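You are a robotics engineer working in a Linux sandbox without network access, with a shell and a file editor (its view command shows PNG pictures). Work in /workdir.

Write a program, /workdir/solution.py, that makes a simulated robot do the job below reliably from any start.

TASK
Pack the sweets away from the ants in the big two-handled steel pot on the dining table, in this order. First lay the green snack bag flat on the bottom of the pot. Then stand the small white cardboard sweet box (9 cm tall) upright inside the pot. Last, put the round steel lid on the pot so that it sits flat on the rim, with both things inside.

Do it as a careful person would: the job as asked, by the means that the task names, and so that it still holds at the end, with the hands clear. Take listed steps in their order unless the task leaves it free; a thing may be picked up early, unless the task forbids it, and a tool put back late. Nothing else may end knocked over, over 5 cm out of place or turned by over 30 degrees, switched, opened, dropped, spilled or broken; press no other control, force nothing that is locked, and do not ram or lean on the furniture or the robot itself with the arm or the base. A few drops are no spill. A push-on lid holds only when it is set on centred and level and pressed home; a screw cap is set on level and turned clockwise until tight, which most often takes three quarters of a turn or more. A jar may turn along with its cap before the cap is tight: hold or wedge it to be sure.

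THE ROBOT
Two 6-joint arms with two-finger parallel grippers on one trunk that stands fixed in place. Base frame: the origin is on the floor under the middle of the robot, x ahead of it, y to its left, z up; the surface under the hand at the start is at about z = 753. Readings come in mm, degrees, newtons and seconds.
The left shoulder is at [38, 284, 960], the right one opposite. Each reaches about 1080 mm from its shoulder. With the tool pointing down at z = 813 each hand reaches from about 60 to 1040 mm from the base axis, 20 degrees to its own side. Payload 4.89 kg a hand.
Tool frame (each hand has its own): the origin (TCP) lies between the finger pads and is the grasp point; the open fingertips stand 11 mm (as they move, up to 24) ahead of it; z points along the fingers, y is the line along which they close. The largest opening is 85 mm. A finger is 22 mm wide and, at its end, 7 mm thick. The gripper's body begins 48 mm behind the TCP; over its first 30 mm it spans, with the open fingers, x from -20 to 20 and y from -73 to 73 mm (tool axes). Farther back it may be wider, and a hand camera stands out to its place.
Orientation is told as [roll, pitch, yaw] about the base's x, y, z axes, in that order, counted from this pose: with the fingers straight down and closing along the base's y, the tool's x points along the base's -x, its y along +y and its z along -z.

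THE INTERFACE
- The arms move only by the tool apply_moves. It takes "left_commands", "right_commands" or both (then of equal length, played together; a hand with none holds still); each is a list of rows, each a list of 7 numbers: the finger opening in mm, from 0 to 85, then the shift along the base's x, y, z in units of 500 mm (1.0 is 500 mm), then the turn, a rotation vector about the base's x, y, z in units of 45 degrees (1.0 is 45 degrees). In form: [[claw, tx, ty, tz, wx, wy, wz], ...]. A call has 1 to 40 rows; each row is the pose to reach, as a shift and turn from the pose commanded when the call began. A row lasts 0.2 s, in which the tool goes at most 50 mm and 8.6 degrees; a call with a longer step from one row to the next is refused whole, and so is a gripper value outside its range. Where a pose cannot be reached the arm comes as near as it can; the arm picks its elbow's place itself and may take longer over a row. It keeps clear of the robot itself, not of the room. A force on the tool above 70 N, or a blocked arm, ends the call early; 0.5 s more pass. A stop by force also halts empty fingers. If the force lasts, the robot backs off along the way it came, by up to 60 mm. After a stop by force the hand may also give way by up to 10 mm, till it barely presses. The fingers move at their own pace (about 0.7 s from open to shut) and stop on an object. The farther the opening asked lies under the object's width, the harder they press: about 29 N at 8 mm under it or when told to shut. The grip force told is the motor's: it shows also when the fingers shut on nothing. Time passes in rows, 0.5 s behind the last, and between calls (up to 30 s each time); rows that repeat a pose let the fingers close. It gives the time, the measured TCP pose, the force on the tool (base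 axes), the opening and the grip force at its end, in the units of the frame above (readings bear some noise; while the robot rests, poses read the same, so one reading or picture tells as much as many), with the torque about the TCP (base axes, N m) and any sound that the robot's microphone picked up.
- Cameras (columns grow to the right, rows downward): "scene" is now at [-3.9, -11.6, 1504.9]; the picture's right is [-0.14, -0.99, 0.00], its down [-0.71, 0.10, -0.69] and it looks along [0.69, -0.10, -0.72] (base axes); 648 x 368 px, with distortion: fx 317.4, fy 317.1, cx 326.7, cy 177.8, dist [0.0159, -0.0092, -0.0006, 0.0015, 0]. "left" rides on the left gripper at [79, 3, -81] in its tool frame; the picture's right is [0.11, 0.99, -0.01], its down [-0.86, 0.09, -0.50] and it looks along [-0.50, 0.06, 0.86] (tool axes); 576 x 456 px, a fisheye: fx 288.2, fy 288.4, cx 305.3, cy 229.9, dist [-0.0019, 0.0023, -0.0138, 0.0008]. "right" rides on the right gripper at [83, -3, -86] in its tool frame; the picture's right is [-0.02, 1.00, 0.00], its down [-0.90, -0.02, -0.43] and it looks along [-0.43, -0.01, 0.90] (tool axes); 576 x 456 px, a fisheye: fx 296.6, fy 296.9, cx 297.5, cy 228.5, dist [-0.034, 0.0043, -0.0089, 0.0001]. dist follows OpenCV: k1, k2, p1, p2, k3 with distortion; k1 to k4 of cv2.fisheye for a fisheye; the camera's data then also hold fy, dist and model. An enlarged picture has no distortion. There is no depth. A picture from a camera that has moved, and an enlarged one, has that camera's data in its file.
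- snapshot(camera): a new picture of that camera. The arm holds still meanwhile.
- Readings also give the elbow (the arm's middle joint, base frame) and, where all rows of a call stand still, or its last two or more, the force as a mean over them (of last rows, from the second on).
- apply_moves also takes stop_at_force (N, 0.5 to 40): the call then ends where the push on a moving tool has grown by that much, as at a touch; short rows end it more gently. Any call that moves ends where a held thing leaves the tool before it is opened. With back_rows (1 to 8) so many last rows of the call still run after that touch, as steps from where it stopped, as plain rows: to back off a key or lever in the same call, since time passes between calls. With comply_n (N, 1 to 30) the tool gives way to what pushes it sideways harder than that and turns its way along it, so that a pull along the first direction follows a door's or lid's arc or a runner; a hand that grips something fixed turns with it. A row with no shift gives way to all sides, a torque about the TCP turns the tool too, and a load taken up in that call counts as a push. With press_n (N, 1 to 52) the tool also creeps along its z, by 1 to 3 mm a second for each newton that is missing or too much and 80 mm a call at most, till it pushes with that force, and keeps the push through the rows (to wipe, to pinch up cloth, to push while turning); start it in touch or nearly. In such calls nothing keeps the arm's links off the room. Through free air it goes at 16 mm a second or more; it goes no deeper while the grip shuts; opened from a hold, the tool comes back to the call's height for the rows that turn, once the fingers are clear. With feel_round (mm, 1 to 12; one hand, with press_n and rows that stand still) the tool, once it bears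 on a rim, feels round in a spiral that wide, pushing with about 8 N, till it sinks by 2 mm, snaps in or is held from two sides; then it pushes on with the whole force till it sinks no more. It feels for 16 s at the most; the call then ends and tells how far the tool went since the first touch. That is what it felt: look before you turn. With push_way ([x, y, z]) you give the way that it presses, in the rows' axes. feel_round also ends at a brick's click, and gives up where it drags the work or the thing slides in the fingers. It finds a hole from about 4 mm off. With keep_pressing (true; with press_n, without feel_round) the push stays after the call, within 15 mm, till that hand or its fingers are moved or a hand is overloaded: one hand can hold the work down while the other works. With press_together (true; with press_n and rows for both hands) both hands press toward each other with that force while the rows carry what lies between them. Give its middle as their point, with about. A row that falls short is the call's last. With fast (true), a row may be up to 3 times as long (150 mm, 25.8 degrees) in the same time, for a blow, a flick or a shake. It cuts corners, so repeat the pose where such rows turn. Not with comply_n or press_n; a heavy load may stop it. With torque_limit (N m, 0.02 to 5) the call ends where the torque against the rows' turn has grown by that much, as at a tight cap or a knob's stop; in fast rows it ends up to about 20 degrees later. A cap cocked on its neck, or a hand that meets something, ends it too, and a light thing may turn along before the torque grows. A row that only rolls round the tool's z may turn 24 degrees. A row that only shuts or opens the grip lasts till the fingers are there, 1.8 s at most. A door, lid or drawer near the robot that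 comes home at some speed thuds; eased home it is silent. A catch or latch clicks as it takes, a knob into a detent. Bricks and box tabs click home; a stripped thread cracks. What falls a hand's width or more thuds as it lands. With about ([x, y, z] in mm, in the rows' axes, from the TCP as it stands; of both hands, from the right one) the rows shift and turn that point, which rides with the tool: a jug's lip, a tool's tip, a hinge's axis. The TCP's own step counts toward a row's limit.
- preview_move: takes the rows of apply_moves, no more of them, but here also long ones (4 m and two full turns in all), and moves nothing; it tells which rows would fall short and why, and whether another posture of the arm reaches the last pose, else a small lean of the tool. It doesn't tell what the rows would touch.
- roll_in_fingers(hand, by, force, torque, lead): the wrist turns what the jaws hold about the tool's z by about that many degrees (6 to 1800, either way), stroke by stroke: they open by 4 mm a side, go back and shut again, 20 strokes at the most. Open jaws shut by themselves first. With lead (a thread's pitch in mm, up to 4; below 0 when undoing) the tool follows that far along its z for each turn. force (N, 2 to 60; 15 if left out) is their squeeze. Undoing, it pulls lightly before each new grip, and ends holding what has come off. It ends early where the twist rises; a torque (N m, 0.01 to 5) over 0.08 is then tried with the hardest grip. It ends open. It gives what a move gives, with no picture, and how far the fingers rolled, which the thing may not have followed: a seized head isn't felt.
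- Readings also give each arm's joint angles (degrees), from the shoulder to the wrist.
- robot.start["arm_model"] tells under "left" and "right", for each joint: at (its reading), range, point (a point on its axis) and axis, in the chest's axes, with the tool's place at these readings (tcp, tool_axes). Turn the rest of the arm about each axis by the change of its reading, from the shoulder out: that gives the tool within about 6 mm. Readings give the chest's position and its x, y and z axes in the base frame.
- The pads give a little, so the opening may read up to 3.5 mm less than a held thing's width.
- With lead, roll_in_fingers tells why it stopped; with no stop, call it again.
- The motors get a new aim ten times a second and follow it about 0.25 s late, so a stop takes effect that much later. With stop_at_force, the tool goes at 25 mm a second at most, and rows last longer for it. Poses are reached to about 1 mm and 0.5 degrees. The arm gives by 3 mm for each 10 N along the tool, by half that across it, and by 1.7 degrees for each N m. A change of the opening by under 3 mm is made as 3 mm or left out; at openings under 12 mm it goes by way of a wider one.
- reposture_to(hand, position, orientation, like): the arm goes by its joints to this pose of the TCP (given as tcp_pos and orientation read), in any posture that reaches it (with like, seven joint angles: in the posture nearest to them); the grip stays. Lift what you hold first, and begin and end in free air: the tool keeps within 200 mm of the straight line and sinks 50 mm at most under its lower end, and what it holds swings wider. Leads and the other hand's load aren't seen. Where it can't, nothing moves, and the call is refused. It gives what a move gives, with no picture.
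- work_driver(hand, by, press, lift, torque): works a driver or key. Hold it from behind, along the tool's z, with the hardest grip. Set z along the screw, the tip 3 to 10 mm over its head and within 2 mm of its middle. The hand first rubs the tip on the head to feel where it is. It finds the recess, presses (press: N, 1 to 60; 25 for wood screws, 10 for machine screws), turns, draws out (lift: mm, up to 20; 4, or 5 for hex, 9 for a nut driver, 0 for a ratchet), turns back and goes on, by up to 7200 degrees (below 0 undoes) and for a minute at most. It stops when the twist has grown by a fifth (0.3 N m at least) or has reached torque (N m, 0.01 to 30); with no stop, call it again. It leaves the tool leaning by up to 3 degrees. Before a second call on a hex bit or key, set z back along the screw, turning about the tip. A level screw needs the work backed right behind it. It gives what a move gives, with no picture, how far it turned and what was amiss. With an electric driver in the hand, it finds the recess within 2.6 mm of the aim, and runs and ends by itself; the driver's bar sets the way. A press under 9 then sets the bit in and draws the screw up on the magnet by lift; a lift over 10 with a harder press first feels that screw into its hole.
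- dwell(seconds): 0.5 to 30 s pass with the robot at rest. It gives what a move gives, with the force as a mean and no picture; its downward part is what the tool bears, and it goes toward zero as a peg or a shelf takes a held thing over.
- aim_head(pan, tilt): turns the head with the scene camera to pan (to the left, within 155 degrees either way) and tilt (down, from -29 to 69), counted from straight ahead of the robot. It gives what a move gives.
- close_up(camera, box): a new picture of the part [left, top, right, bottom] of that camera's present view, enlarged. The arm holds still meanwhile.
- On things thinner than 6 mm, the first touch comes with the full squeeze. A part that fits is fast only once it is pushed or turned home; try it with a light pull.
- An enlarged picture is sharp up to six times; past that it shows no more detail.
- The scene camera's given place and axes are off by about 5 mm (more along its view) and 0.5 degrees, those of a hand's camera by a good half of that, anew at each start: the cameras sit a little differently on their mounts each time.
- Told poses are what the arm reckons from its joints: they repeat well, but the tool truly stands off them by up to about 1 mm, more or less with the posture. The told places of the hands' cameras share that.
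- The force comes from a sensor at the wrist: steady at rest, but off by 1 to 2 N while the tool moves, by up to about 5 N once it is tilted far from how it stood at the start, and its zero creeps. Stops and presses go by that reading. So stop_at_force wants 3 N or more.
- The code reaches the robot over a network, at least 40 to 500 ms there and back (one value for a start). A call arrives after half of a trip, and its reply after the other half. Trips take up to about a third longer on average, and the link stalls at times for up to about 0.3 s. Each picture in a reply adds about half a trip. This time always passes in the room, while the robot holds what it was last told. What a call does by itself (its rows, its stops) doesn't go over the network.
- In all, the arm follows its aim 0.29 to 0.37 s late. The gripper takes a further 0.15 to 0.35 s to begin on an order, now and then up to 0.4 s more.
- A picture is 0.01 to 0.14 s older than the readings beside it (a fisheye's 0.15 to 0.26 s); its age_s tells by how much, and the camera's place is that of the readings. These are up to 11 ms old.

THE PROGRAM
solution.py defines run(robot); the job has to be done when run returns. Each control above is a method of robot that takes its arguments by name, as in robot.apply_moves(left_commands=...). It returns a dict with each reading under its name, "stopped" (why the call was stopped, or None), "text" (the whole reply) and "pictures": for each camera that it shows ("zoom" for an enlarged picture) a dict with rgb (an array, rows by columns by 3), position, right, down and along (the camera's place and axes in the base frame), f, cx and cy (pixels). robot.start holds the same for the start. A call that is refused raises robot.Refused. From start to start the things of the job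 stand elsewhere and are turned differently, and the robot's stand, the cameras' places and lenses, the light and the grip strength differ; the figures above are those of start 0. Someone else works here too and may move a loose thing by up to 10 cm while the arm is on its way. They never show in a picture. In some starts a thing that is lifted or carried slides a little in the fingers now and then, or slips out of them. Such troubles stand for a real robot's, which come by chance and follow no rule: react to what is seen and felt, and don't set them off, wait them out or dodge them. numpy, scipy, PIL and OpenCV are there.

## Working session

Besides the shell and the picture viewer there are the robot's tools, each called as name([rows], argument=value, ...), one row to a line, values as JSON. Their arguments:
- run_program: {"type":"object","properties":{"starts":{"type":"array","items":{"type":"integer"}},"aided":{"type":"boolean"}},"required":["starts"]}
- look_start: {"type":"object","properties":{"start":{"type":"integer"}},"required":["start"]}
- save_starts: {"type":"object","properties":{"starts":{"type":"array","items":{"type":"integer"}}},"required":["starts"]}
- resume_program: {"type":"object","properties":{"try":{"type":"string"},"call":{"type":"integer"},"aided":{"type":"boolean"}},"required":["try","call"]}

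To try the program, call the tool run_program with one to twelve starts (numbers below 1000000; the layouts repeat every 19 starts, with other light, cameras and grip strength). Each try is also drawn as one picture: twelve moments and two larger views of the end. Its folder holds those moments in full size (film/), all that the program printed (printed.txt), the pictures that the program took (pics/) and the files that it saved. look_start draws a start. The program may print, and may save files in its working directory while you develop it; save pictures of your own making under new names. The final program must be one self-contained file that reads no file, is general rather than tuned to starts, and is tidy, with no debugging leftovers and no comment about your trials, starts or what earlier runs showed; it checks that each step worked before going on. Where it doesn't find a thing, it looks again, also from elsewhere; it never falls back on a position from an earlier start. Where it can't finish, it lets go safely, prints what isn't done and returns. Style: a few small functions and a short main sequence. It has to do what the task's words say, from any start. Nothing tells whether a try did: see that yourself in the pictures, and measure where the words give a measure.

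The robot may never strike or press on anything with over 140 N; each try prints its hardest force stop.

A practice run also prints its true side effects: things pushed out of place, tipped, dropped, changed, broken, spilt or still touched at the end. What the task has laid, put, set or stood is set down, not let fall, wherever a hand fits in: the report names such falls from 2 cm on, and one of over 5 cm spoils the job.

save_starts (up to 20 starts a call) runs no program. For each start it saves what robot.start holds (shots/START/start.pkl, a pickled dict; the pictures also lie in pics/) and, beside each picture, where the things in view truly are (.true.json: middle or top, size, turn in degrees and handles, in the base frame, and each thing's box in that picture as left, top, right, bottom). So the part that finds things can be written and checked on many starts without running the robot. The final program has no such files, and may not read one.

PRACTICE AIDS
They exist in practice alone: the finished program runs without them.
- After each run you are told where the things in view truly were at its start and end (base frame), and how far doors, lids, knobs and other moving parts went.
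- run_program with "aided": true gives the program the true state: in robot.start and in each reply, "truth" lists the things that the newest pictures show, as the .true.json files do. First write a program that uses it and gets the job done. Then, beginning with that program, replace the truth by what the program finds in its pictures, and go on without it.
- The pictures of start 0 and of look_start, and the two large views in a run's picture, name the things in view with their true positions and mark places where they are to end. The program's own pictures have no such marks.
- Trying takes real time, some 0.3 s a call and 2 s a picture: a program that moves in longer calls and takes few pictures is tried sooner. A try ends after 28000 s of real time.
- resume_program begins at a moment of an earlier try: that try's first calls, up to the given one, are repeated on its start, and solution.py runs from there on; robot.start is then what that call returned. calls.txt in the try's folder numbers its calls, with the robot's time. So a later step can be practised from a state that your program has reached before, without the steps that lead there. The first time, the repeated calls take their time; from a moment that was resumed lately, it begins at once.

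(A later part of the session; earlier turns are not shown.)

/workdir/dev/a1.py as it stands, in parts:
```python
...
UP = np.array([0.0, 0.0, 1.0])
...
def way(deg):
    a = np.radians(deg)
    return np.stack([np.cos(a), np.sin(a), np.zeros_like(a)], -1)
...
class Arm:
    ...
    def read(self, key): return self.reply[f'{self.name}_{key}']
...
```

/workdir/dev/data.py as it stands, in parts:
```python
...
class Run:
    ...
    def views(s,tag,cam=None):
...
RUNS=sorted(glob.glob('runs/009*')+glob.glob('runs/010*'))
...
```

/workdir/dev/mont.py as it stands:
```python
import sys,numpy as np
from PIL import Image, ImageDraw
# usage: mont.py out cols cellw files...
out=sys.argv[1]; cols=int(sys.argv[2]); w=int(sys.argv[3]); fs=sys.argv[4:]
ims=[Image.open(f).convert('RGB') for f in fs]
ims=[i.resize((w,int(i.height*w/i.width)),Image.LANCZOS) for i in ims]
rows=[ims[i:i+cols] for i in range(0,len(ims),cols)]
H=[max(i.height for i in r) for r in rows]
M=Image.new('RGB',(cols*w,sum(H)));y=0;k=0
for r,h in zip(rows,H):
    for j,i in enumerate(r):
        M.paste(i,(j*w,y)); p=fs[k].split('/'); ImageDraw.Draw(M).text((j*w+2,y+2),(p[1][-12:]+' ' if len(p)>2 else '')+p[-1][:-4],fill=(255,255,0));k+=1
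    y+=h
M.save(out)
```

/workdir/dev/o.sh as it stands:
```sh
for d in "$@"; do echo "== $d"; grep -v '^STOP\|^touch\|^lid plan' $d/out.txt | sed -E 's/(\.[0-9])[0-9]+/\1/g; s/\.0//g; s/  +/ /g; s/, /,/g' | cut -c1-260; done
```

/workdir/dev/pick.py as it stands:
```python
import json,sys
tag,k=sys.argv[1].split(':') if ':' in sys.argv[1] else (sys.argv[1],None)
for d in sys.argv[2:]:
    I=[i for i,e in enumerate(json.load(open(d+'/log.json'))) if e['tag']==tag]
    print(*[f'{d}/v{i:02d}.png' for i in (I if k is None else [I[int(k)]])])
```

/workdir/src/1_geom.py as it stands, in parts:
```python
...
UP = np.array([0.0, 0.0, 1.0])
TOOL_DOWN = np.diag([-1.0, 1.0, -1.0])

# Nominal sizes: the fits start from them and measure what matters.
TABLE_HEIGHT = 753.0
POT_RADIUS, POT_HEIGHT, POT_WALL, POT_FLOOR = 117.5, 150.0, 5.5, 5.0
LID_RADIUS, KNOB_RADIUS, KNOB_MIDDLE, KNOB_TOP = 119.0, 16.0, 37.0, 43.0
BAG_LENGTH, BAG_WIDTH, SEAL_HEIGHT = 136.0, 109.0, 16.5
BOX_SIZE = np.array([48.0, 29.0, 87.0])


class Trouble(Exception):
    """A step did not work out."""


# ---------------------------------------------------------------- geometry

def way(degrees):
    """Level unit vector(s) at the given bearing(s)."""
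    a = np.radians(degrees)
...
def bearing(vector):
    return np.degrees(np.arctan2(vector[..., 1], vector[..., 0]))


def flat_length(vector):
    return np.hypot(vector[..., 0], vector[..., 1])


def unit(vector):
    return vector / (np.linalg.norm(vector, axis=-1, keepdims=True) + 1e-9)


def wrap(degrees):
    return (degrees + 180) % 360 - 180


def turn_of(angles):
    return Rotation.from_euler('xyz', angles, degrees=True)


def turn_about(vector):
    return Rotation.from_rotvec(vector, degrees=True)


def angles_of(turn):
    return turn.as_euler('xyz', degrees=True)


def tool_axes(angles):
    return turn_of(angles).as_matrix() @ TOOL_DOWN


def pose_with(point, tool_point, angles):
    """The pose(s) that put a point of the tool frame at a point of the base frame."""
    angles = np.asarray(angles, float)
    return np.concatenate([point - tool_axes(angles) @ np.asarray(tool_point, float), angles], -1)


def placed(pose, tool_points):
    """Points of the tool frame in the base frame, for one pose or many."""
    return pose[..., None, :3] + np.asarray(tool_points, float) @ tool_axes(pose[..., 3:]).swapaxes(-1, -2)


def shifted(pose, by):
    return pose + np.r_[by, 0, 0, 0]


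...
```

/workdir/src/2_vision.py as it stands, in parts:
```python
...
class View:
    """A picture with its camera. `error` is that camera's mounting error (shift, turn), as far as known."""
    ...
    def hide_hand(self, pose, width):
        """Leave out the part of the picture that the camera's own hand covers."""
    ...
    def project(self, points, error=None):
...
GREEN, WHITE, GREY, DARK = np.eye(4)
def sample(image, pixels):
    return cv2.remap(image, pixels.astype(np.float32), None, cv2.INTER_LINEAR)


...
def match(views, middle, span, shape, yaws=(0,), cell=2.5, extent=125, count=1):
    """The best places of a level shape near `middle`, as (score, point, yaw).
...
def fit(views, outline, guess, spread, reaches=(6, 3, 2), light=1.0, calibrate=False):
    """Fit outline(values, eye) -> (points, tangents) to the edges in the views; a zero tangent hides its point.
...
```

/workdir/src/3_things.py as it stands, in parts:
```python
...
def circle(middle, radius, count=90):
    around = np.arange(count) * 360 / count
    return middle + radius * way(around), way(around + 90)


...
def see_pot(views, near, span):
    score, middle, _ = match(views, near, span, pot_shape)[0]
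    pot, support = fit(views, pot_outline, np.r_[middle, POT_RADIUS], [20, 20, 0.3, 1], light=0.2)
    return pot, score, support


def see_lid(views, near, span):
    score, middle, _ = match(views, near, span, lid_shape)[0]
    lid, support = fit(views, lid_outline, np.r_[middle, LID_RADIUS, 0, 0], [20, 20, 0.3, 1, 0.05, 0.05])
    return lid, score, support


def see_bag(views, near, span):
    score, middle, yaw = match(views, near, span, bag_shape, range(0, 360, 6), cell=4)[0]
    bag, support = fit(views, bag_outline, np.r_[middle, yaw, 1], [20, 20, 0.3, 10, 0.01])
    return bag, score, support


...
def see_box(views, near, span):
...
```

View /workdir/dev/v.png

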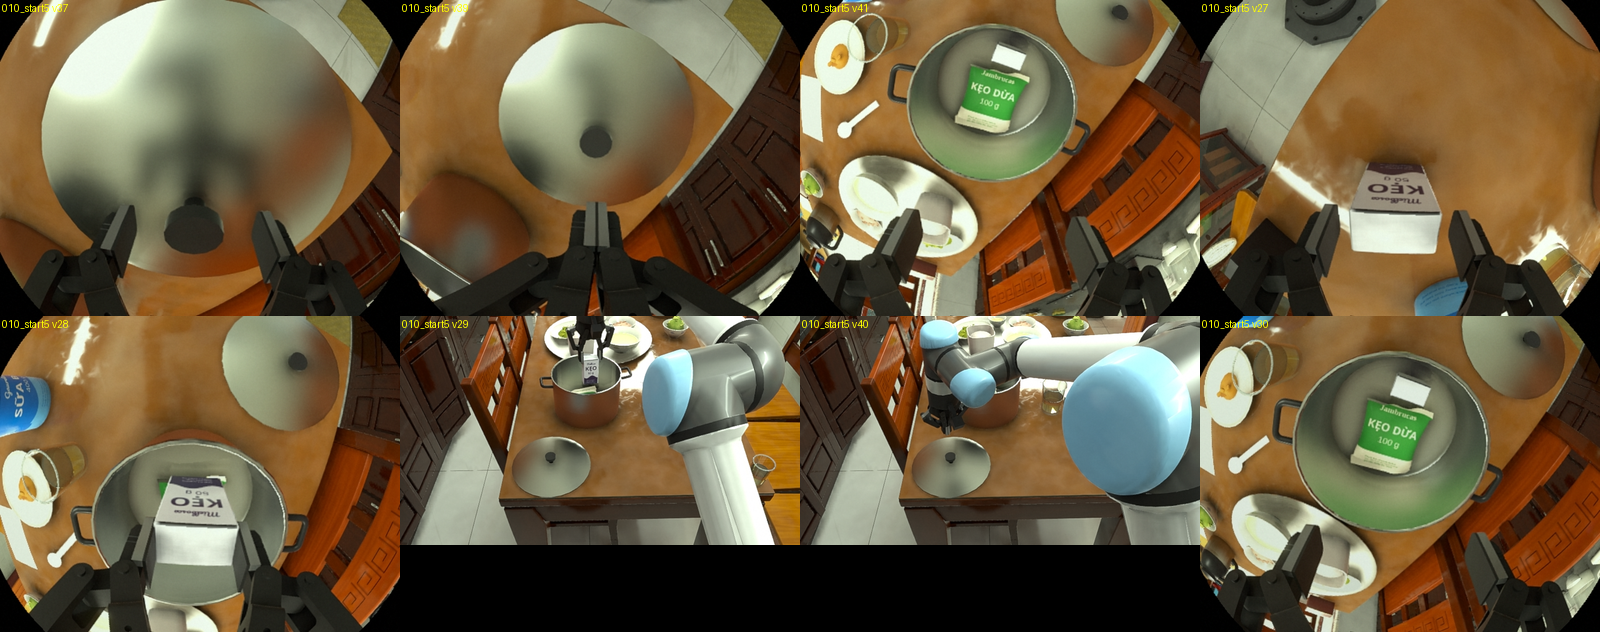

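```bash
cd /workdir && cat > dev/t3.py <<'E'
exec(open('dev/data.py').read())
from collections import defaultdict
S=defaultdict(list)
C=np.array([720,-100,0])
def knob(V,lid): return fit(V,lambda v,eye:circle(v,KNOB_RADIUS,24),lid[:3]+KNOB_TOP*UP,[2,2,2],(4,2))[1]
for d in RUNS[1:2]+RUNS[4:]:
    R=Run(d); z=R.table
    F=R.views('first'); ref,a,b=see_pot(F,C+903*UP,450); S['head pot'].append([a,b])
    x,a,b=see_lid(F,C+753*UP,450); S['head lid'].append([a,b,knob(F,x)])
    x,a,b=see_bag(F,C+770*UP,450); S['head bag'].append([a,b])
    _,x,a,b=see_box(F,C+z*UP,450)[0]; S['head box'].append([a,b])
    G=R.views('lid','scene')
    x,a,b=see_bag(G,C+770*UP,450); S['NO head bag'].append([a,b])
    if G[0].box[0]>700: _,x,a,b=see_box(G,C+z*UP,450)[0]; S['NO head box'].append([a,b])
    for tag in('bag_over','box_over','lid_over'):
        V=R.views(tag,'scene')
        if tag=='lid_over' and V[0].lid[2]<800: continue
        x,s=fit(V,pot_outline,ref,[5,5,.01,.01],(5,3,2),light=.2); S['stay',tag].append([flat_length(x-ref),s])
        for r in(12,30,60):
          for az in range(0,360,60):
            g=ref+np.r_[r*way(az),0]; x,s=fit(V,pot_outline,g,[5,5,.01,.01],(5,3,2),light=.2); S['NO stay',tag,r].append([s*(flat_length(x-g)<4)])
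    V=R.views('pot','hand'); x,a,b=see_lid(V,V[0].pot,80); S['NO lid on pot'].append([a,b,knob(V,x)])
    V=R.views('pot_lid','hand')
    if V[0].lid[2]>800: x,a,b=see_lid(V,V[0].pot,80); S['lid on pot'].append([a,b,knob(V,x)])
    for tag in('lid','lid_near','lid_at'):
        V=R.views(tag,'hand')[-1:]; x,a,b=see_lid(V,V[0].lid,80); S[tag].append([a,b,knob(V,x)])
    V=R.views('pot0','hand'); x,a,b=see_bag(V,V[0].pot-128*UP,60); S['NO bag in pot'].append([a,b])
    V=R.views('pot_bag','hand'); x,a,b=see_bag(V,V[0].pot-128*UP,60); S['bag in pot'].append([a,b])
    _,x,a,b=see_box(V,V[0].pot-145*UP,95)[0]; S['NO box in pot'].append([a,b])
    V=R.views('pot','hand'); x,a,b=see_bag(V,V[0].pot-128*UP,60); S['bag in pot w box'].append([a,b])
    if V[0].box[0]>700: _,x,a,b=see_box(V,V[0].pot-145*UP,95)[0]; S['box in pot'].append([a,b,flat_length(x[:2]-V[0].box[:2]),x[7]+x[8]])
    V=R.views('box','hand'); x,a,b=see_pot(V,V[0].box[:3]*[1,1,0]+903*UP,120); S['NO pot'].append([a,b])
    x,a,b=see_lid(V,V[0].box[:3]*[1,1,0]+z*UP,120); S['NO lid'].append([a,b,knob(V,x)])
    _,x,a,b=see_box(V,V[0].box[:3]*[1,1,0]+z*UP,120)[0]; S['box'].append([a,b])
    for tag in('box_near','box_at'):
        W=R.views(tag); y,s=fit(W,box_outline,x,[3,3,.5,4,.3,.3,.5,.3,.3],(4,2)); S[tag].append([flat_length(y-x),s])
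        for az in range(0,360,60):
            g=x+np.r_[12*way(az),np.zeros(6)]; y,s=fit(W,box_outline,g,[3,3,.5,4,.3,.3,.5,.3,.3],(4,2)); S['NO',tag].append([s*(flat_length(y-g)<4)])
    V=R.views('bag','hand'); x,a,b=see_bag(V,np.r_[V[0].bag[:2],z+16.5],60); W=R.views('bag_near')
    y,s=fit(W,bag_outline,x,[3,3,.5,3,.005],(5,3,2)); S['bag_near'].append([flat_length(y-x),s])
    for az in range(0,360,60):
        g=x+np.r_[15*way(az),0,0]; y,s=fit(W,bag_outline,g,[3,3,.5,3,.005],(5,3,2)); S['NO bag_near'].append([s*(flat_length(y-g)<5)])
    for tag in('bag_held','bag_over','lid_near','box_near'):
        v=R.views(tag,'hand')[0]; P=placed(np.array(v.e['pose']),[(0,y,zz) for y in range(-16,17,2) for zz in range(34,80,4)])
        S['green',tag].append([(sample(v.tints,v.project(P)[None])@GREEN).mean()])
np.set_printoptions(precision=2)
for k,v in S.items():
    v=np.array(v); print(k,'min',v.min(0),'med',np.median(v,0),'max',v.max(0))
E
time python dev/t3.py
```

```text
head pot min [1.01 0.7 ] med [1.07 0.79] max [1.21 0.89]
head lid min [0.77 0.8  0.77] med [1.11 0.95 0.83] max [1.19 0.97 0.88]
head bag min [2.03 0.77] med [2.14 0.8 ] max [2.17 0.87]
head box min [1.02 0.76] med [1.39 0.95] max [1.51 1.  ]
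NO head bag min [0.73 0.3 ] med [0.9  0.53] max [1.04 0.75]
NO head box min [0.95 0.41] med [1.09 0.56] max [1.31 0.71]
('stay', 'bag_over') min [0.09 0.67] med [0.23 0.75] max [0.81 0.81]
('NO stay', 'bag_over', 12) min [0.] med [0.] max [0.57]
('NO stay', 'bag_over', 30) min [0.] med [0.18] max [0.31]
('NO stay', 'bag_over', 60) min [0.] med [0.12] max [0.24]
('stay', 'box_over') min [0.07 0.64] med [0.55 0.74] max [1.86 0.85]
('NO stay', 'box_over', 12) min [0.] med [0.] max [0.66]
('NO stay', 'box_over', 30) min [0.] med [0.17] max [0.34]
('NO stay', 'box_over', 60) min [0.] med [0.11] max [0.33]
('stay', 'lid_over') min [0.35 0.14] med [1.02 0.5 ] max [4.5  0.55]
('NO stay', 'lid_over', 12) min [0.] med [0.] max [0.4]
('NO stay', 'lid_over', 30) min [0.] med [0.16] max [0.28]
('NO stay', 'lid_over', 60) min [0.] med [0.1] max [0.25]
NO lid on pot min [0.82 0.87 0.16] med [1.04 0.89 0.32] max [1.13 0.9  0.47]
lid on pot min [0.9  0.95 0.75] med [1.05 0.97 0.82] max [1.16 1.   1.  ]
lid min [0.96 0.94 0.95] med [1.07 0.99 1.  ] max [1.17 1.   1.  ]
lid_near min [0.47 0.81 0.44] med [0.58 0.91 0.73] max [0.74 0.97 0.81]
lid_at min [0.35 0.8  0.48] med [0.51 0.91 0.59] max [0.59 0.95 0.77]
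NO bag in pot min [0.37 0.06] med [0.52 0.19] max [0.59 0.27]
bag in pot min [1.68 0.55] med [1.97 0.7 ] max [2.08 0.81]
NO box in pot min [0.55 0.25] med [1.18 0.38] max [1.28 0.51]
bag in pot w box min [1.7  0.59] med [1.96 0.72] max [2.09 0.81]
box in pot min [ 1.31  0.78  0.25 -0.  ] med [1.37 0.82 0.94 0.  ] max [1.49 0.94 2.34 0.  ]
NO pot min [0.13 0.08] med [0.16 0.15] max [0.25 0.25]
NO lid min [0.15 0.09 0.  ] med [0.21 0.13 0.01] max [0.35 0.23 0.22]
box min [1.32 0.89] med [1.4  0.95] max [1.45 0.98]
box_near min [0.38 0.92] med [0.65 1.  ] max [1.76 1.  ]
('NO', 'box_near') min [0.] med [0.22] max [0.6]
box_at min [0.26 0.87] med [0.7 1. ] max [1.59 1.  ]
('NO', 'box_at') min [0.] med [0.27] max [0.63]
bag_near min [0.71 0.91] med [1.67 0.94] max [4.61 0.97]
NO bag_near min [0.] med [0.57] max [0.82]
('green', 'bag_held') min [0.12] med [0.38] max [0.43]
('green', 'bag_over') min [0.3] med [0.44] max [0.5]
('green', 'lid_near') min [0.] med [0.] max [0.]
('green', 'box_near') min [0.] med [0.] max [0.]
real	2m46.080s
user	2m46.305s
sys	0m0.496s
```

```bash
cd /workdir && python dev/mont.py dev/v.png 4 400 $(python dev/pick.py lid_over:1 runs/009_start{17,5} runs/010_start{0,1,3,4,6,7,8,9,10,11})
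```

```text
(no output)
```

View /workdir/dev/v.png

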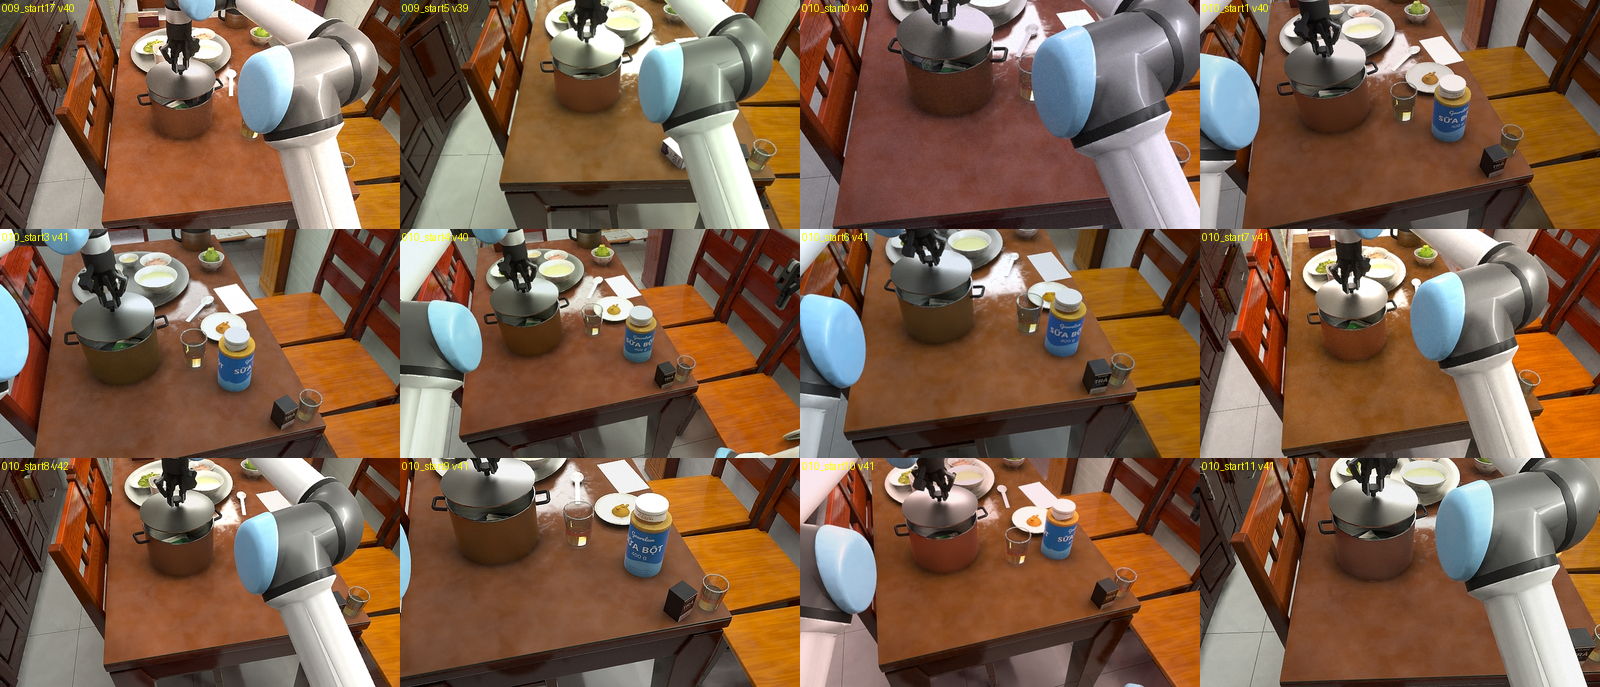

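```bash
cd /workdir && cat > dev/t4.py <<'E'
exec(open('dev/data.py').read())
from collections import defaultdict
S=defaultdict(list)
def near_rim(pot,eye):
    p,t=circle(pot[:3],pot[3]); return p,t*((p-pot[:3])@(eye-pot[:3])>0)[:,None]
for d in RUNS:
    R=Run(d); z=R.table
    F=R.views('first'); ref,a,b=see_pot(F,F[0].pot,80)
    for light in(.2,.5,1):
      for tag in('bag_over','box_over','lid_over'):
        V=R.views(tag,'scene')
        if tag=='lid_over' and V[0].lid[2]<800: continue
        x,s=fit(V,near_rim,ref,[5,5,.01,.01],(5,3),light=light); S[light,'stay',tag].append([flat_length(x-ref),s])
        for r in(15,30,60):
          for az in range(0,360,90):
            g=ref+np.r_[r*way(az),0]; x,s=fit(V,near_rim,g,[5,5,.01,.01],(5,3),light=light); S[light,'NO stay',r].append([s*(flat_length(x-g)<7)])
np.set_printoptions(precision=2)
for k,v in S.items():
    v=np.array(v); print(k,'min',v.min(0),'med',np.median(v,0),'max',v.max(0))
E
time python dev/t4.py
```

```text
(0.2, 'stay', 'bag_over') min [0.1  0.78] med [0.43 0.87] max [1.03 0.97]
(0.2, 'NO stay', 15) min [0.] med [0.25] max [0.58]
(0.2, 'NO stay', 30) min [0.] med [0.2] max [0.44]
(0.2, 'NO stay', 60) min [0.] med [0.13] max [0.6]
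(0.2, 'stay', 'box_over') min [0.07 0.8 ] med [0.51 0.86] max [1.48 0.93]
(0.2, 'stay', 'lid_over') min [0.69 0.2 ] med [1.2  0.89] max [5.24 0.96]
(0.5, 'stay', 'bag_over') min [0.05 0.76] med [0.46 0.89] max [0.84 0.96]
(0.5, 'NO stay', 15) min [0.] med [0.34] max [0.8]
(0.5, 'NO stay', 30) min [0.] med [0.22] max [0.51]
(0.5, 'NO stay', 60) min [0.] med [0.15] max [0.64]
(0.5, 'stay', 'box_over') min [0.44 0.75] med [0.97 0.91] max [2.62 0.98]
(0.5, 'stay', 'lid_over') min [0.74 0.2 ] med [1.39 0.89] max [4.71 0.96]
(1, 'stay', 'bag_over') min [0.2  0.74] med [0.53 0.93] max [0.85 0.98]
(1, 'NO stay', 15) min [0.] med [0.39] max [0.91]
(1, 'NO stay', 30) min [0.] med [0.26] max [0.5]
(1, 'NO stay', 60) min [0.] med [0.18] max [0.66]
(1, 'stay', 'box_over') min [0.63 0.8 ] med [1.24 0.94] max [2.34 0.98]
(1, 'stay', 'lid_over') min [0.59 0.18] med [1.52 0.88] max [4.23 0.98]
real	0m25.433s
user	0m25.628s
sys	0m0.110s
```

```bash
cd /workdir && python - <<'E'
exec(open('dev/data.py').read())
def near_rim(pot,eye):
    p,t=circle(pot[:3],pot[3]); return p,t*((p-pot[:3])@(eye-pot[:3])>0)[:,None]
for d in RUNS:
    R=Run(d); F=R.views('first'); ref,a,b=see_pot(F,F[0].pot,80); V=R.views('lid_over','scene')
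    x,s=fit(V,near_rim,ref,[5,5,.01,.01],(5,3),light=.2); print(d,V[0].pot-F[0].pot,round(s,2),V[0].lid[2])
E
```

```text
runs/009_start0 [0. 0. 0.] 0.89 941.0
runs/009_start17 [0. 0. 0.] 0.96 942.0
runs/009_start5 [0. 0. 0.] 0.85 944.0
runs/009_start6 [0. 0. 0.] 0.89 946.0
runs/010_start0 [0. 0. 0.] 0.83 943.0
runs/010_start1 [0. 0. 0.] 0.89 949.0
runs/010_start10 [0. 0. 0.] 0.94 934.0
runs/010_start11 [34. 42.  0.] 0.2 947.0
runs/010_start2 [0. 0. 0.] 0.77 746.0
runs/010_start3 [0. 0. 0.] 0.95 940.0
runs/010_start4 [0. 0. 0.] 0.93 938.0
runs/010_start5 [0. 0. 0.] 0.37 753.0
runs/010_start6 [0. 0. 0.] 0.83 945.0
runs/010_start7 [0. 0. 0.] 0.93 950.0
runs/010_start8 [0. 0. 0.] 0.89 937.0
runs/010_start9 [0. 0. 0.] 0.9 951.0
```

```bash
cd /workdir && for s in 0 3 7 9; do grep -h 'STOP\|down\|^grip\|OFF\|^touch' runs/010_start$s/out.txt | sed -E 's/(\.[0-9])[0-9]+/\1/g; s/  +/ /g' | cut -c1-120; echo; done; tail -3 runs/010_start0/calls.txt | cut -c1-200; grep -m3 -i 'stop' runs/010_start0/calls.txt | cut -c1-300
```

```text
STOP 73.0 [525.4 -38.3 784.3 -44.9 -0.2 -0.2] [-2.3, 0.6, 2.4]
touch 3.4
grip 49.3 11.0 50.0
STOP 151.8 [ 884.9 64.2 853.8 0.1 24. -116.1] [1.0, 0.3, 1.0]
box down [ -0. -0.3 3.8 0.1 0. -360.1]
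grip 31.4
STOP 202.6 [851. -3.3 953.5 0. -9. 27.8] [0.6, 0.2, -2.0]
lid down [0.2 0.4 4.6 0. 0. 0. ]

STOP 85.0 [469.6 74.4 787.8 -45. 0.1 6.6] [0.5, -1.3, 0.7]
touch 3.9
grip 46.0 31.0 47.0
STOP 180.8 [715. 182.5 858.3 0.1 15.9 -20.1] [0.8, 0.5, 0.5]
STOP 182.3 [715.3 182.3 858.3 0.1 16.2 -19.8] [-0.3, 0.5, 1.1]
box down [ 0.6 0.2 9.3 0.1 0.2 -359.8]
grip 31.6
STOP 236.2 [780.9 157.6 961.6 0. -0.1 -19.8] [-0.3, -0.4, -2.0]
STOP 237.9 [781. 157.6 961.6 0. -0.1 -19.8] [0.1, -0.5, -2.6]
lid down [ 0. -0.4 9.6 0. -0.1 0.2]

STOP 71.9 [ 479.6 -122.1 787.5 -45.2 -0.1 2.7] [0.6, -1.0, 1.3]
touch 3.6
grip 47.3 25.3 49.0
STOP 152.9 [749.1 -16.8 853. 0.5 -16.1 143.5] [0.5, 0.4, 0.0]
box down [ 0.3 -0.3 1.3 0.5 -0.1 -0.5]
grip 31.6
STOP 201.9 [806.5 -58. 951.9 0. 0.1 25.6] [-0.6, -0.3, 0.1]
lid down [ 0.5 0. -0.1 0. 0.1 -0.3]

STOP 70.2 [567.7 -2.8 790.9 -45. 0.2 6. ] [-2.5, -0.1, 1.3]
touch 4.0
grip 46.0 24.5 47.0
STOP 152.8 [830.4 100.3 860.2 -0.1 7.9 -20. ] [0.2, 1.1, 0.8]
STOP 154.3 [830.4 100.3 860.2 -0.1 8. -20. ] [0.2, 1.2, 0.7]
box down [ 0.3 -0.4 7.8 -0.1 0. -360. ]
grip 31.2
STOP 196.6 [896.7 76.9 964.2 0. -12.2 -22.1] [-0.3, 0.4, -1.3]
STOP 198.1 [896.1 76.8 964.2 0. -12.2 -22.1] [-0.6, 0.1, -0.9]
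lid down [-0.2 0.1 8.4 0. -0.2 0.2]

105 208.6 s snapshot
106 213.3 s apply_moves
107 213.4 s close_up
```

```bash
cd /workdir && tail -14 src/2_vision.py | head -4 && cp -r src dev/src_v1 && cat > src/3_things.py <<'E'


# ---------------------------------------------------------------- the things
# Each see_...(views, near, span) searches within `span` of `near`, a point on the surface that the thing rests on.
# It returns the thing's fitted values, which begin with x, y, z, or None.

def circle(middle, radius, count=90):
    around = np.arange(count) * 360 / count
    return middle + radius * way(around), way(around + 90)


def pot_outline(pot, eye=None):
    """pot: the middle of the rim and its radius."""
    return circle(pot[:3], pot[3])


def near_rim(pot, eye):
    points, tangents = pot_outline(pot)
    return points, tangents * ((points - pot[:3]) @ (eye - pot[:3]) > 0)[:, None]


def see_pot(views, near, span):
    def shape(x, y):
        distance = np.hypot(x, y) - POT_RADIUS + 1
        return distance, [(distance < -7, 0.3 * (GREY + GREEN))]

    score, middle, _ = match(views, near + POT_HEIGHT * UP, span, shape)[0]
    pot, support = fit(views, pot_outline, np.r_[middle, POT_RADIUS], [20, 20, 0.5, 2], light=0.2)
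    return pot if score > 0.45 and support > 0.45 else None


def on_lid(lid, points):
    """lid: the middle of its underside, its radius and its roll and pitch."""
    return lid[:3] + turn_of([lid[4], lid[5], 0]).apply(points)


def lid_outline(lid, eye):
    edge, along = circle(np.zeros(3), lid[3])
    edge[:, 2] = 3 * (edge @ (eye - lid[:3]) < lid[3] ** 2)
    knob, around = circle(KNOB_TOP * UP, KNOB_RADIUS, 16)
    return on_lid(lid, np.vstack([edge, knob])), np.vstack([along, around])


def lid_shape(x, y):
    distance = np.hypot(x, y) - LID_RADIUS
    return distance, [(distance < -8, 0.3 * GREY)]


def see_lid(views, near, span):
    _, middle, _ = match(views, near, span, lid_shape)[0]
    spread = [20, 20, 5, 1, 3, 3] if len(views) > 1 else [20, 20, 0.3, 1, 0.05, 0.05]
    lid, support = fit(views, lid_outline, np.r_[middle, LID_RADIUS, 0, 0], spread, (12, 8, 4, 2))
    _, knob = fit(views, lambda top, eye: circle(top, KNOB_RADIUS, 24), on_lid(lid, KNOB_TOP * UP), [2, 2, 2], (4, 2))
    return lid if support > 0.5 and knob > 0.55 else None


BAG_CORNERS = np.array([(1, 1), (-1, 1), (-1, -1), (1, -1)]) * [BAG_LENGTH / 2, BAG_WIDTH / 2]


def bag_sides(bag):
    """bag: its middle at the seals' height, its yaw and each corner's offset.

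    Returns the sides' middles, their vectors from corner to corner and their outward normals; 1 and 3 are the seals.
    """
    corners = bag[:3] + turn_about(bag[3] * UP).apply(np.c_[BAG_CORNERS + bag[4:].reshape(4, 2), np.zeros(4)])
    sides = np.roll(corners, -1, 0) - corners
    return corners + sides / 2, sides, unit(np.cross(sides, UP))


def bag_outline(bag, eye=None):
    middles, sides, outward = bag_sides(bag)
    along = np.linspace(-0.42, 0.42, 21)[:, None, None]
    waist = np.array([[1], [0], [1], [0]]) * ((6 - 18 * along ** 2) * outward + 2 * UP)
    return (middles + along * sides - waist).reshape(-1, 3), np.tile(unit(sides), (21, 1))


def see_bag(views, near, span):
    def shape(x, y):
        distance = np.maximum(abs(x) - BAG_LENGTH / 2, abs(y) - 49 - x * x / 800)
        inside = distance < -2
        return distance, [(inside & (x > -32) & (x < 56), GREEN), (inside & (x < -38), 0.4 * (WHITE - GREEN)),
                          ((distance > 3) & (distance < 15), -0.6 * GREEN)]

    score, middle, yaw = match(views, near + SEAL_HEIGHT * UP, span, shape, range(0, 360, 6), cell=4)[0]
    bag, support = fit(views, bag_outline, np.r_[middle, yaw, np.zeros(8)], [20, 20, 0.5, 10] + [3] * 8, (8, 5, 3))
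    return bag if score > 1.25 and support > 0.35 else None


def box_turn(box):
    """box: its middle, its yaw, its three sizes, and the roll and pitch that tell on which face it rests."""
    return turn_of([box[7], box[8], box[3]])


def stands(box):
    return box is not None and box_turn(box).apply(UP)[2] > np.cos(np.radians(7))


def box_outline(box, eye):
    turn, half = box_turn(box), box[4:7] / 2
    eye = turn.inv().apply(eye - box[:3])
    points, tangents = [], []
    for axis, a, b in itertools.product(range(3), (1, -1), (1, -1)):
        edge, along = np.roll([0, a, b], axis), np.eye(3)[axis]
        points.append((edge + np.linspace(-0.8, 0.8, (7, 5, 9)[axis])[:, None] * along) * half)
        tangents.append(np.tile(along * (edge * eye > half).any(), (len(points[-1]), 1)))
    return box[:3] + turn.apply(np.vstack(points)), turn.apply(np.vstack(tangents))


def foot_is_darker(views, box):
    """Whether the dark band that is printed low on the box's wide faces lies at this model's foot."""
    turn, darker = box_turn(box), 0
    for view, end in itertools.product(views, (1, -1)):
        facing = unit(turn.inv().apply(view.position - box[:3]))[1]
        strip = np.linspace([-0.3, 0.5, 0.4], [0.3, 0.5, 0.4], 9) * [1, np.sign(facing), end] * box[4:7]
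        light = sample(view.lab, view.project(box[:3] + turn.apply(strip))[None])[..., 0].mean()
        darker += end * light * max(abs(facing) - 0.15, 0)
    return darker > 0


def see_box(views, near, span):
    def shape(x, y):
        distance = np.maximum(abs(x) - length / 2, abs(y) - width / 2)
        return distance, [(distance < -2, 0.5 * WHITE + 0.2 * GREY), ((distance > 4) & (distance < 14), -0.5 * WHITE)]

    best, best_score = None, 1.65
    for roll, pitch in ((0, 0), (90, 0), (0, 90)):
        length, width, height = abs(turn_of([roll, pitch, 0]).apply(BOX_SIZE))
        for score, top, yaw in match(views, near + height * UP, span, shape, range(0, 180, 10), extent=65, count=2):
            guess = np.r_[top - height / 2 * UP, yaw, BOX_SIZE, roll, pitch]
            tilt = 1 if len(views) > 1 else 0.01
            box, support = fit(views, box_outline, guess, [10, 10, 1, 15, 1, 0.7, 2, tilt, tilt], (5, 3, 2))
            if support > 0.62 and score + support > best_score:
                box[3] += 180 * (roll != pitch and not foot_is_darker(views, box))
                best, best_score = box, score + support
    return best
E
cat > src/4_arm.py <<'E'


# ---------------------------------------------------------------- the arms

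class Arm:
    """One arm with its gripper and camera."""

    MAX_STRETCH = 800

    def __init__(self, robot, name):
        self.robot, self.name, self.side = robot, name, 1 if name == 'left' else -1
        self.base = np.add(robot.start['chest position'], robot.start['arm_model'][name]['point'][0])
        self.rest = np.array([420, 500 * self.side, TABLE_HEIGHT + 420, 0, 0, 0])
        self.reply, self.width = robot.start, OPEN
        self.camera_error, self.table = np.zeros(6), None
        self.taken_at = None

    def read(self, key):
        return self.reply[f'{self.name}_{key}']

    @property
    def pose(self):
        return np.r_[self.read('tcp_pos'), self.read('orientation')]

    def posture(self, pose):
        """The arm's heading, its stretch from shoulder to wrist and its last joint's angle at the pose(s)."""
        frame = tool_axes(pose[..., 3:])
        wrist = pose[..., :3] - 242 * frame[..., 2] - self.base
        heading = bearing(wrist) + self.side * np.degrees(np.arcsin(134 / np.maximum(135, flat_length(wrist))))
        across = way(heading + 90)
        link = unit(np.cross(frame[..., 2], across))
        stretch = np.linalg.norm(wrist - 100 * link + 134 * self.side * across, axis=-1)
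        return heading, stretch, np.degrees(np.arctan2(-(link * frame[..., 1]).sum(-1), -(link * frame[..., 0]).sum(-1)))

    def reaches(self, pose, headroom=0):
        _, stretch, twist = self.posture(shifted(pose, headroom * UP))
        return (stretch < self.MAX_STRETCH) & (stretch > 230 + headroom / 2) & (abs(twist) < 155)

    def leaned(self, pose, pivot=(0, 0, 0)):
        """The pose, with the hand leaned toward the shoulder about a tool point as far as the reach demands."""
        point = placed(pose, [pivot])[0]
        for lean in range(0, 60, 2):
            turn = turn_about(lean * way(bearing(point - self.base) - 90)) * turn_of(pose[3:])
            leaned = pose_with(point, pivot, angles_of(turn))
            if self.posture(leaned)[1] < self.MAX_STRETCH - 5:
                break
        return leaned

    def unwound(self, pose):
        """The pose as position, lean and yaw, with the yaw counted as the wrist can turn."""
        heading, _, twist = self.posture(pose)
        turn = turn_of(pose[3:])
        yaw = 2 * np.degrees(np.arctan2(*turn.as_quat()[2:]))
        lean = (turn * turn_about(-yaw * UP)).as_rotvec(degrees=True)
        return np.r_[pose[:3], lean[:2], heading + twist + wrap(yaw - heading - twist)]

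    def play(self, poses, widths, **options):
        """Go through the poses, one row each. Returns False where a touch stopped the hand."""
        for first in range(0, len(poses), 40):
            start, part = self.pose, poses[first:first + 40]
            turns = (turn_of(part[:, 3:]) * turn_of(start[3:]).inv()).as_rotvec(degrees=True)
            rows = np.c_[widths[first:first + 40], (part - start)[:, :3] / 500, turns / 45]
            self.reply = self.robot.apply_moves(**{f'{self.name}_commands': rows.tolist()}, **options)
            self.width = rows[-1, 0]
            if 'left the tool' in str(self.reply['stopped']):
                self.taken_at = None
                raise Trouble('the load slipped out of the fingers')
            if self.reply['stopped']:
                return False
            require(np.linalg.norm((self.pose - part[-1])[:3]) < 8, f'the {self.name} hand fell short of its goal')
        return True

    def glide(self, *goals, width=None, step=40, **options):
        """Go through the goals in straight lines. Returns False where a touch stopped the hand."""
        path = [self.unwound(self.pose)]
        for goal in map(self.unwound, goals):
            change = goal - path[-1]
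            count = max(np.linalg.norm(change[:3]) / step, (np.hypot(*change[3:5]) + abs(change[5])) / 8)
            path.extend(np.linspace(path[-1], goal, int(count) + 2)[1:])
        path = np.array(path[1:])
        path[:, 3:] = angles_of(turn_about(path[:, 3:] * [1, 1, 0]) * turn_about(path[:, 3:] * UP))
        return self.play(path, [self.width if width is None else width] * len(path), **options)

    def move(self, *goals, **options):
        require(self.glide(*goals, **options), f'the {self.name} hand met something on its way')

    def travel(self, goal, height=CLEAR_HEIGHT, **options):
        """Go up to a clear height, across and down to the goal."""
        over = [self.leaned(np.r_[pose[:2], max(pose[2], height), pose[3:]]) for pose in (self.pose, goal)]
        self.move(*over, goal, **options)

    def touch_down(self, lowest):
        """Creep to the lowest pose until two touches in a row come at the same height."""
        height = np.inf
        for _ in range(5):
            require(not self.glide(lowest, step=0.8, stop_at_force=3.5), 'nothing was felt under the hand')
            if abs(self.pose[2] - height) < 1.5:
                break
            height = self.pose[2]

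    def grip(self, width):
        self.play(np.array([self.pose] * 3), [width] * 3)
        return self.read('width')

    def set_down(self, pose, width):
        """Set the load down by touch at about this pose, open and draw back."""
        self.move(shifted(pose, 45 * UP), step=15)
        self.move(shifted(pose, 20 * UP), step=5, stop_at_force=6)
        self.touch_down(shifted(pose, -10 * UP))
        self.release(width)

    def release(self, width):
        self.taken_at = None
        self.grip(width)
        self.move(shifted(self.pose, 45 * UP), step=8)

    def withdraw(self):
        """Put back what the hand still holds and go to the rest pose, out of the other arm's way."""
        if self.taken_at is not None:
            self.travel(self.leaned(shifted(self.taken_at, 120 * UP)), CARRY_HEIGHT, step=20)
            self.glide(self.taken_at, step=4, stop_at_force=5)
            self.release(min(self.read('width') + 25, OPEN))
        if np.linalg.norm(self.pose - self.rest) > 10:
            self.travel(self.rest)

    def view(self):
        self.reply = self.robot.snapshot(camera=self.name)
        view = View(self.reply['pictures'][self.name], self.camera_error)
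        view.hide_hand(self.pose, self.read('width'))
        return view

    def survey(self, point, stations):
        """Pictures of a point from stations given as (distance, turn, roll, pitch)."""
        views = []
        for distance, turn, roll, pitch in stations:
            sight = HAND_CAMERA + distance * np.array([-0.2, 0, 0.98])
            angles = angles_of(turn_of([roll, pitch, bearing(point - self.base)]) * turn_about(turn * UP))
            self.travel(self.leaned(pose_with(point, sight, angles), sight), width=OPEN)
            views.append(self.view())
        return views
E
python - <<'E'
s=open('src/1_geom.py').read()
s=s.replace('''TOOL_DOWN = np.diag([-1.0, 1.0, -1.0])
''','''TOOL_DOWN = np.diag([-1.0, 1.0, -1.0])
HAND_CAMERA = np.array([81.0, 0.0, -84.0])
OPEN = 85
''')
s=s.replace('''BOX_SIZE = np.array([48.0, 29.0, 87.0])
''','''BOX_SIZE = np.array([48.0, 29.0, 87.0])

# Heights at which the empty and the loaded hand pass over what stands on the table.
CLEAR_HEIGHT, CARRY_HEIGHT = TABLE_HEIGHT + 255, TABLE_HEIGHT + 320
''')
s=s.replace('''    """A step did not work out."""
''','''    """A step did not work out."""


def require(condition, trouble):
    if not condition:
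        raise Trouble(trouble)
''')
open('src/1_geom.py','w').write(s)
E
```

```text
def standing_edges(views, middle, span):
    """The highest points near `middle` (on the table) at which all views show the same edge in the same colour."""
```

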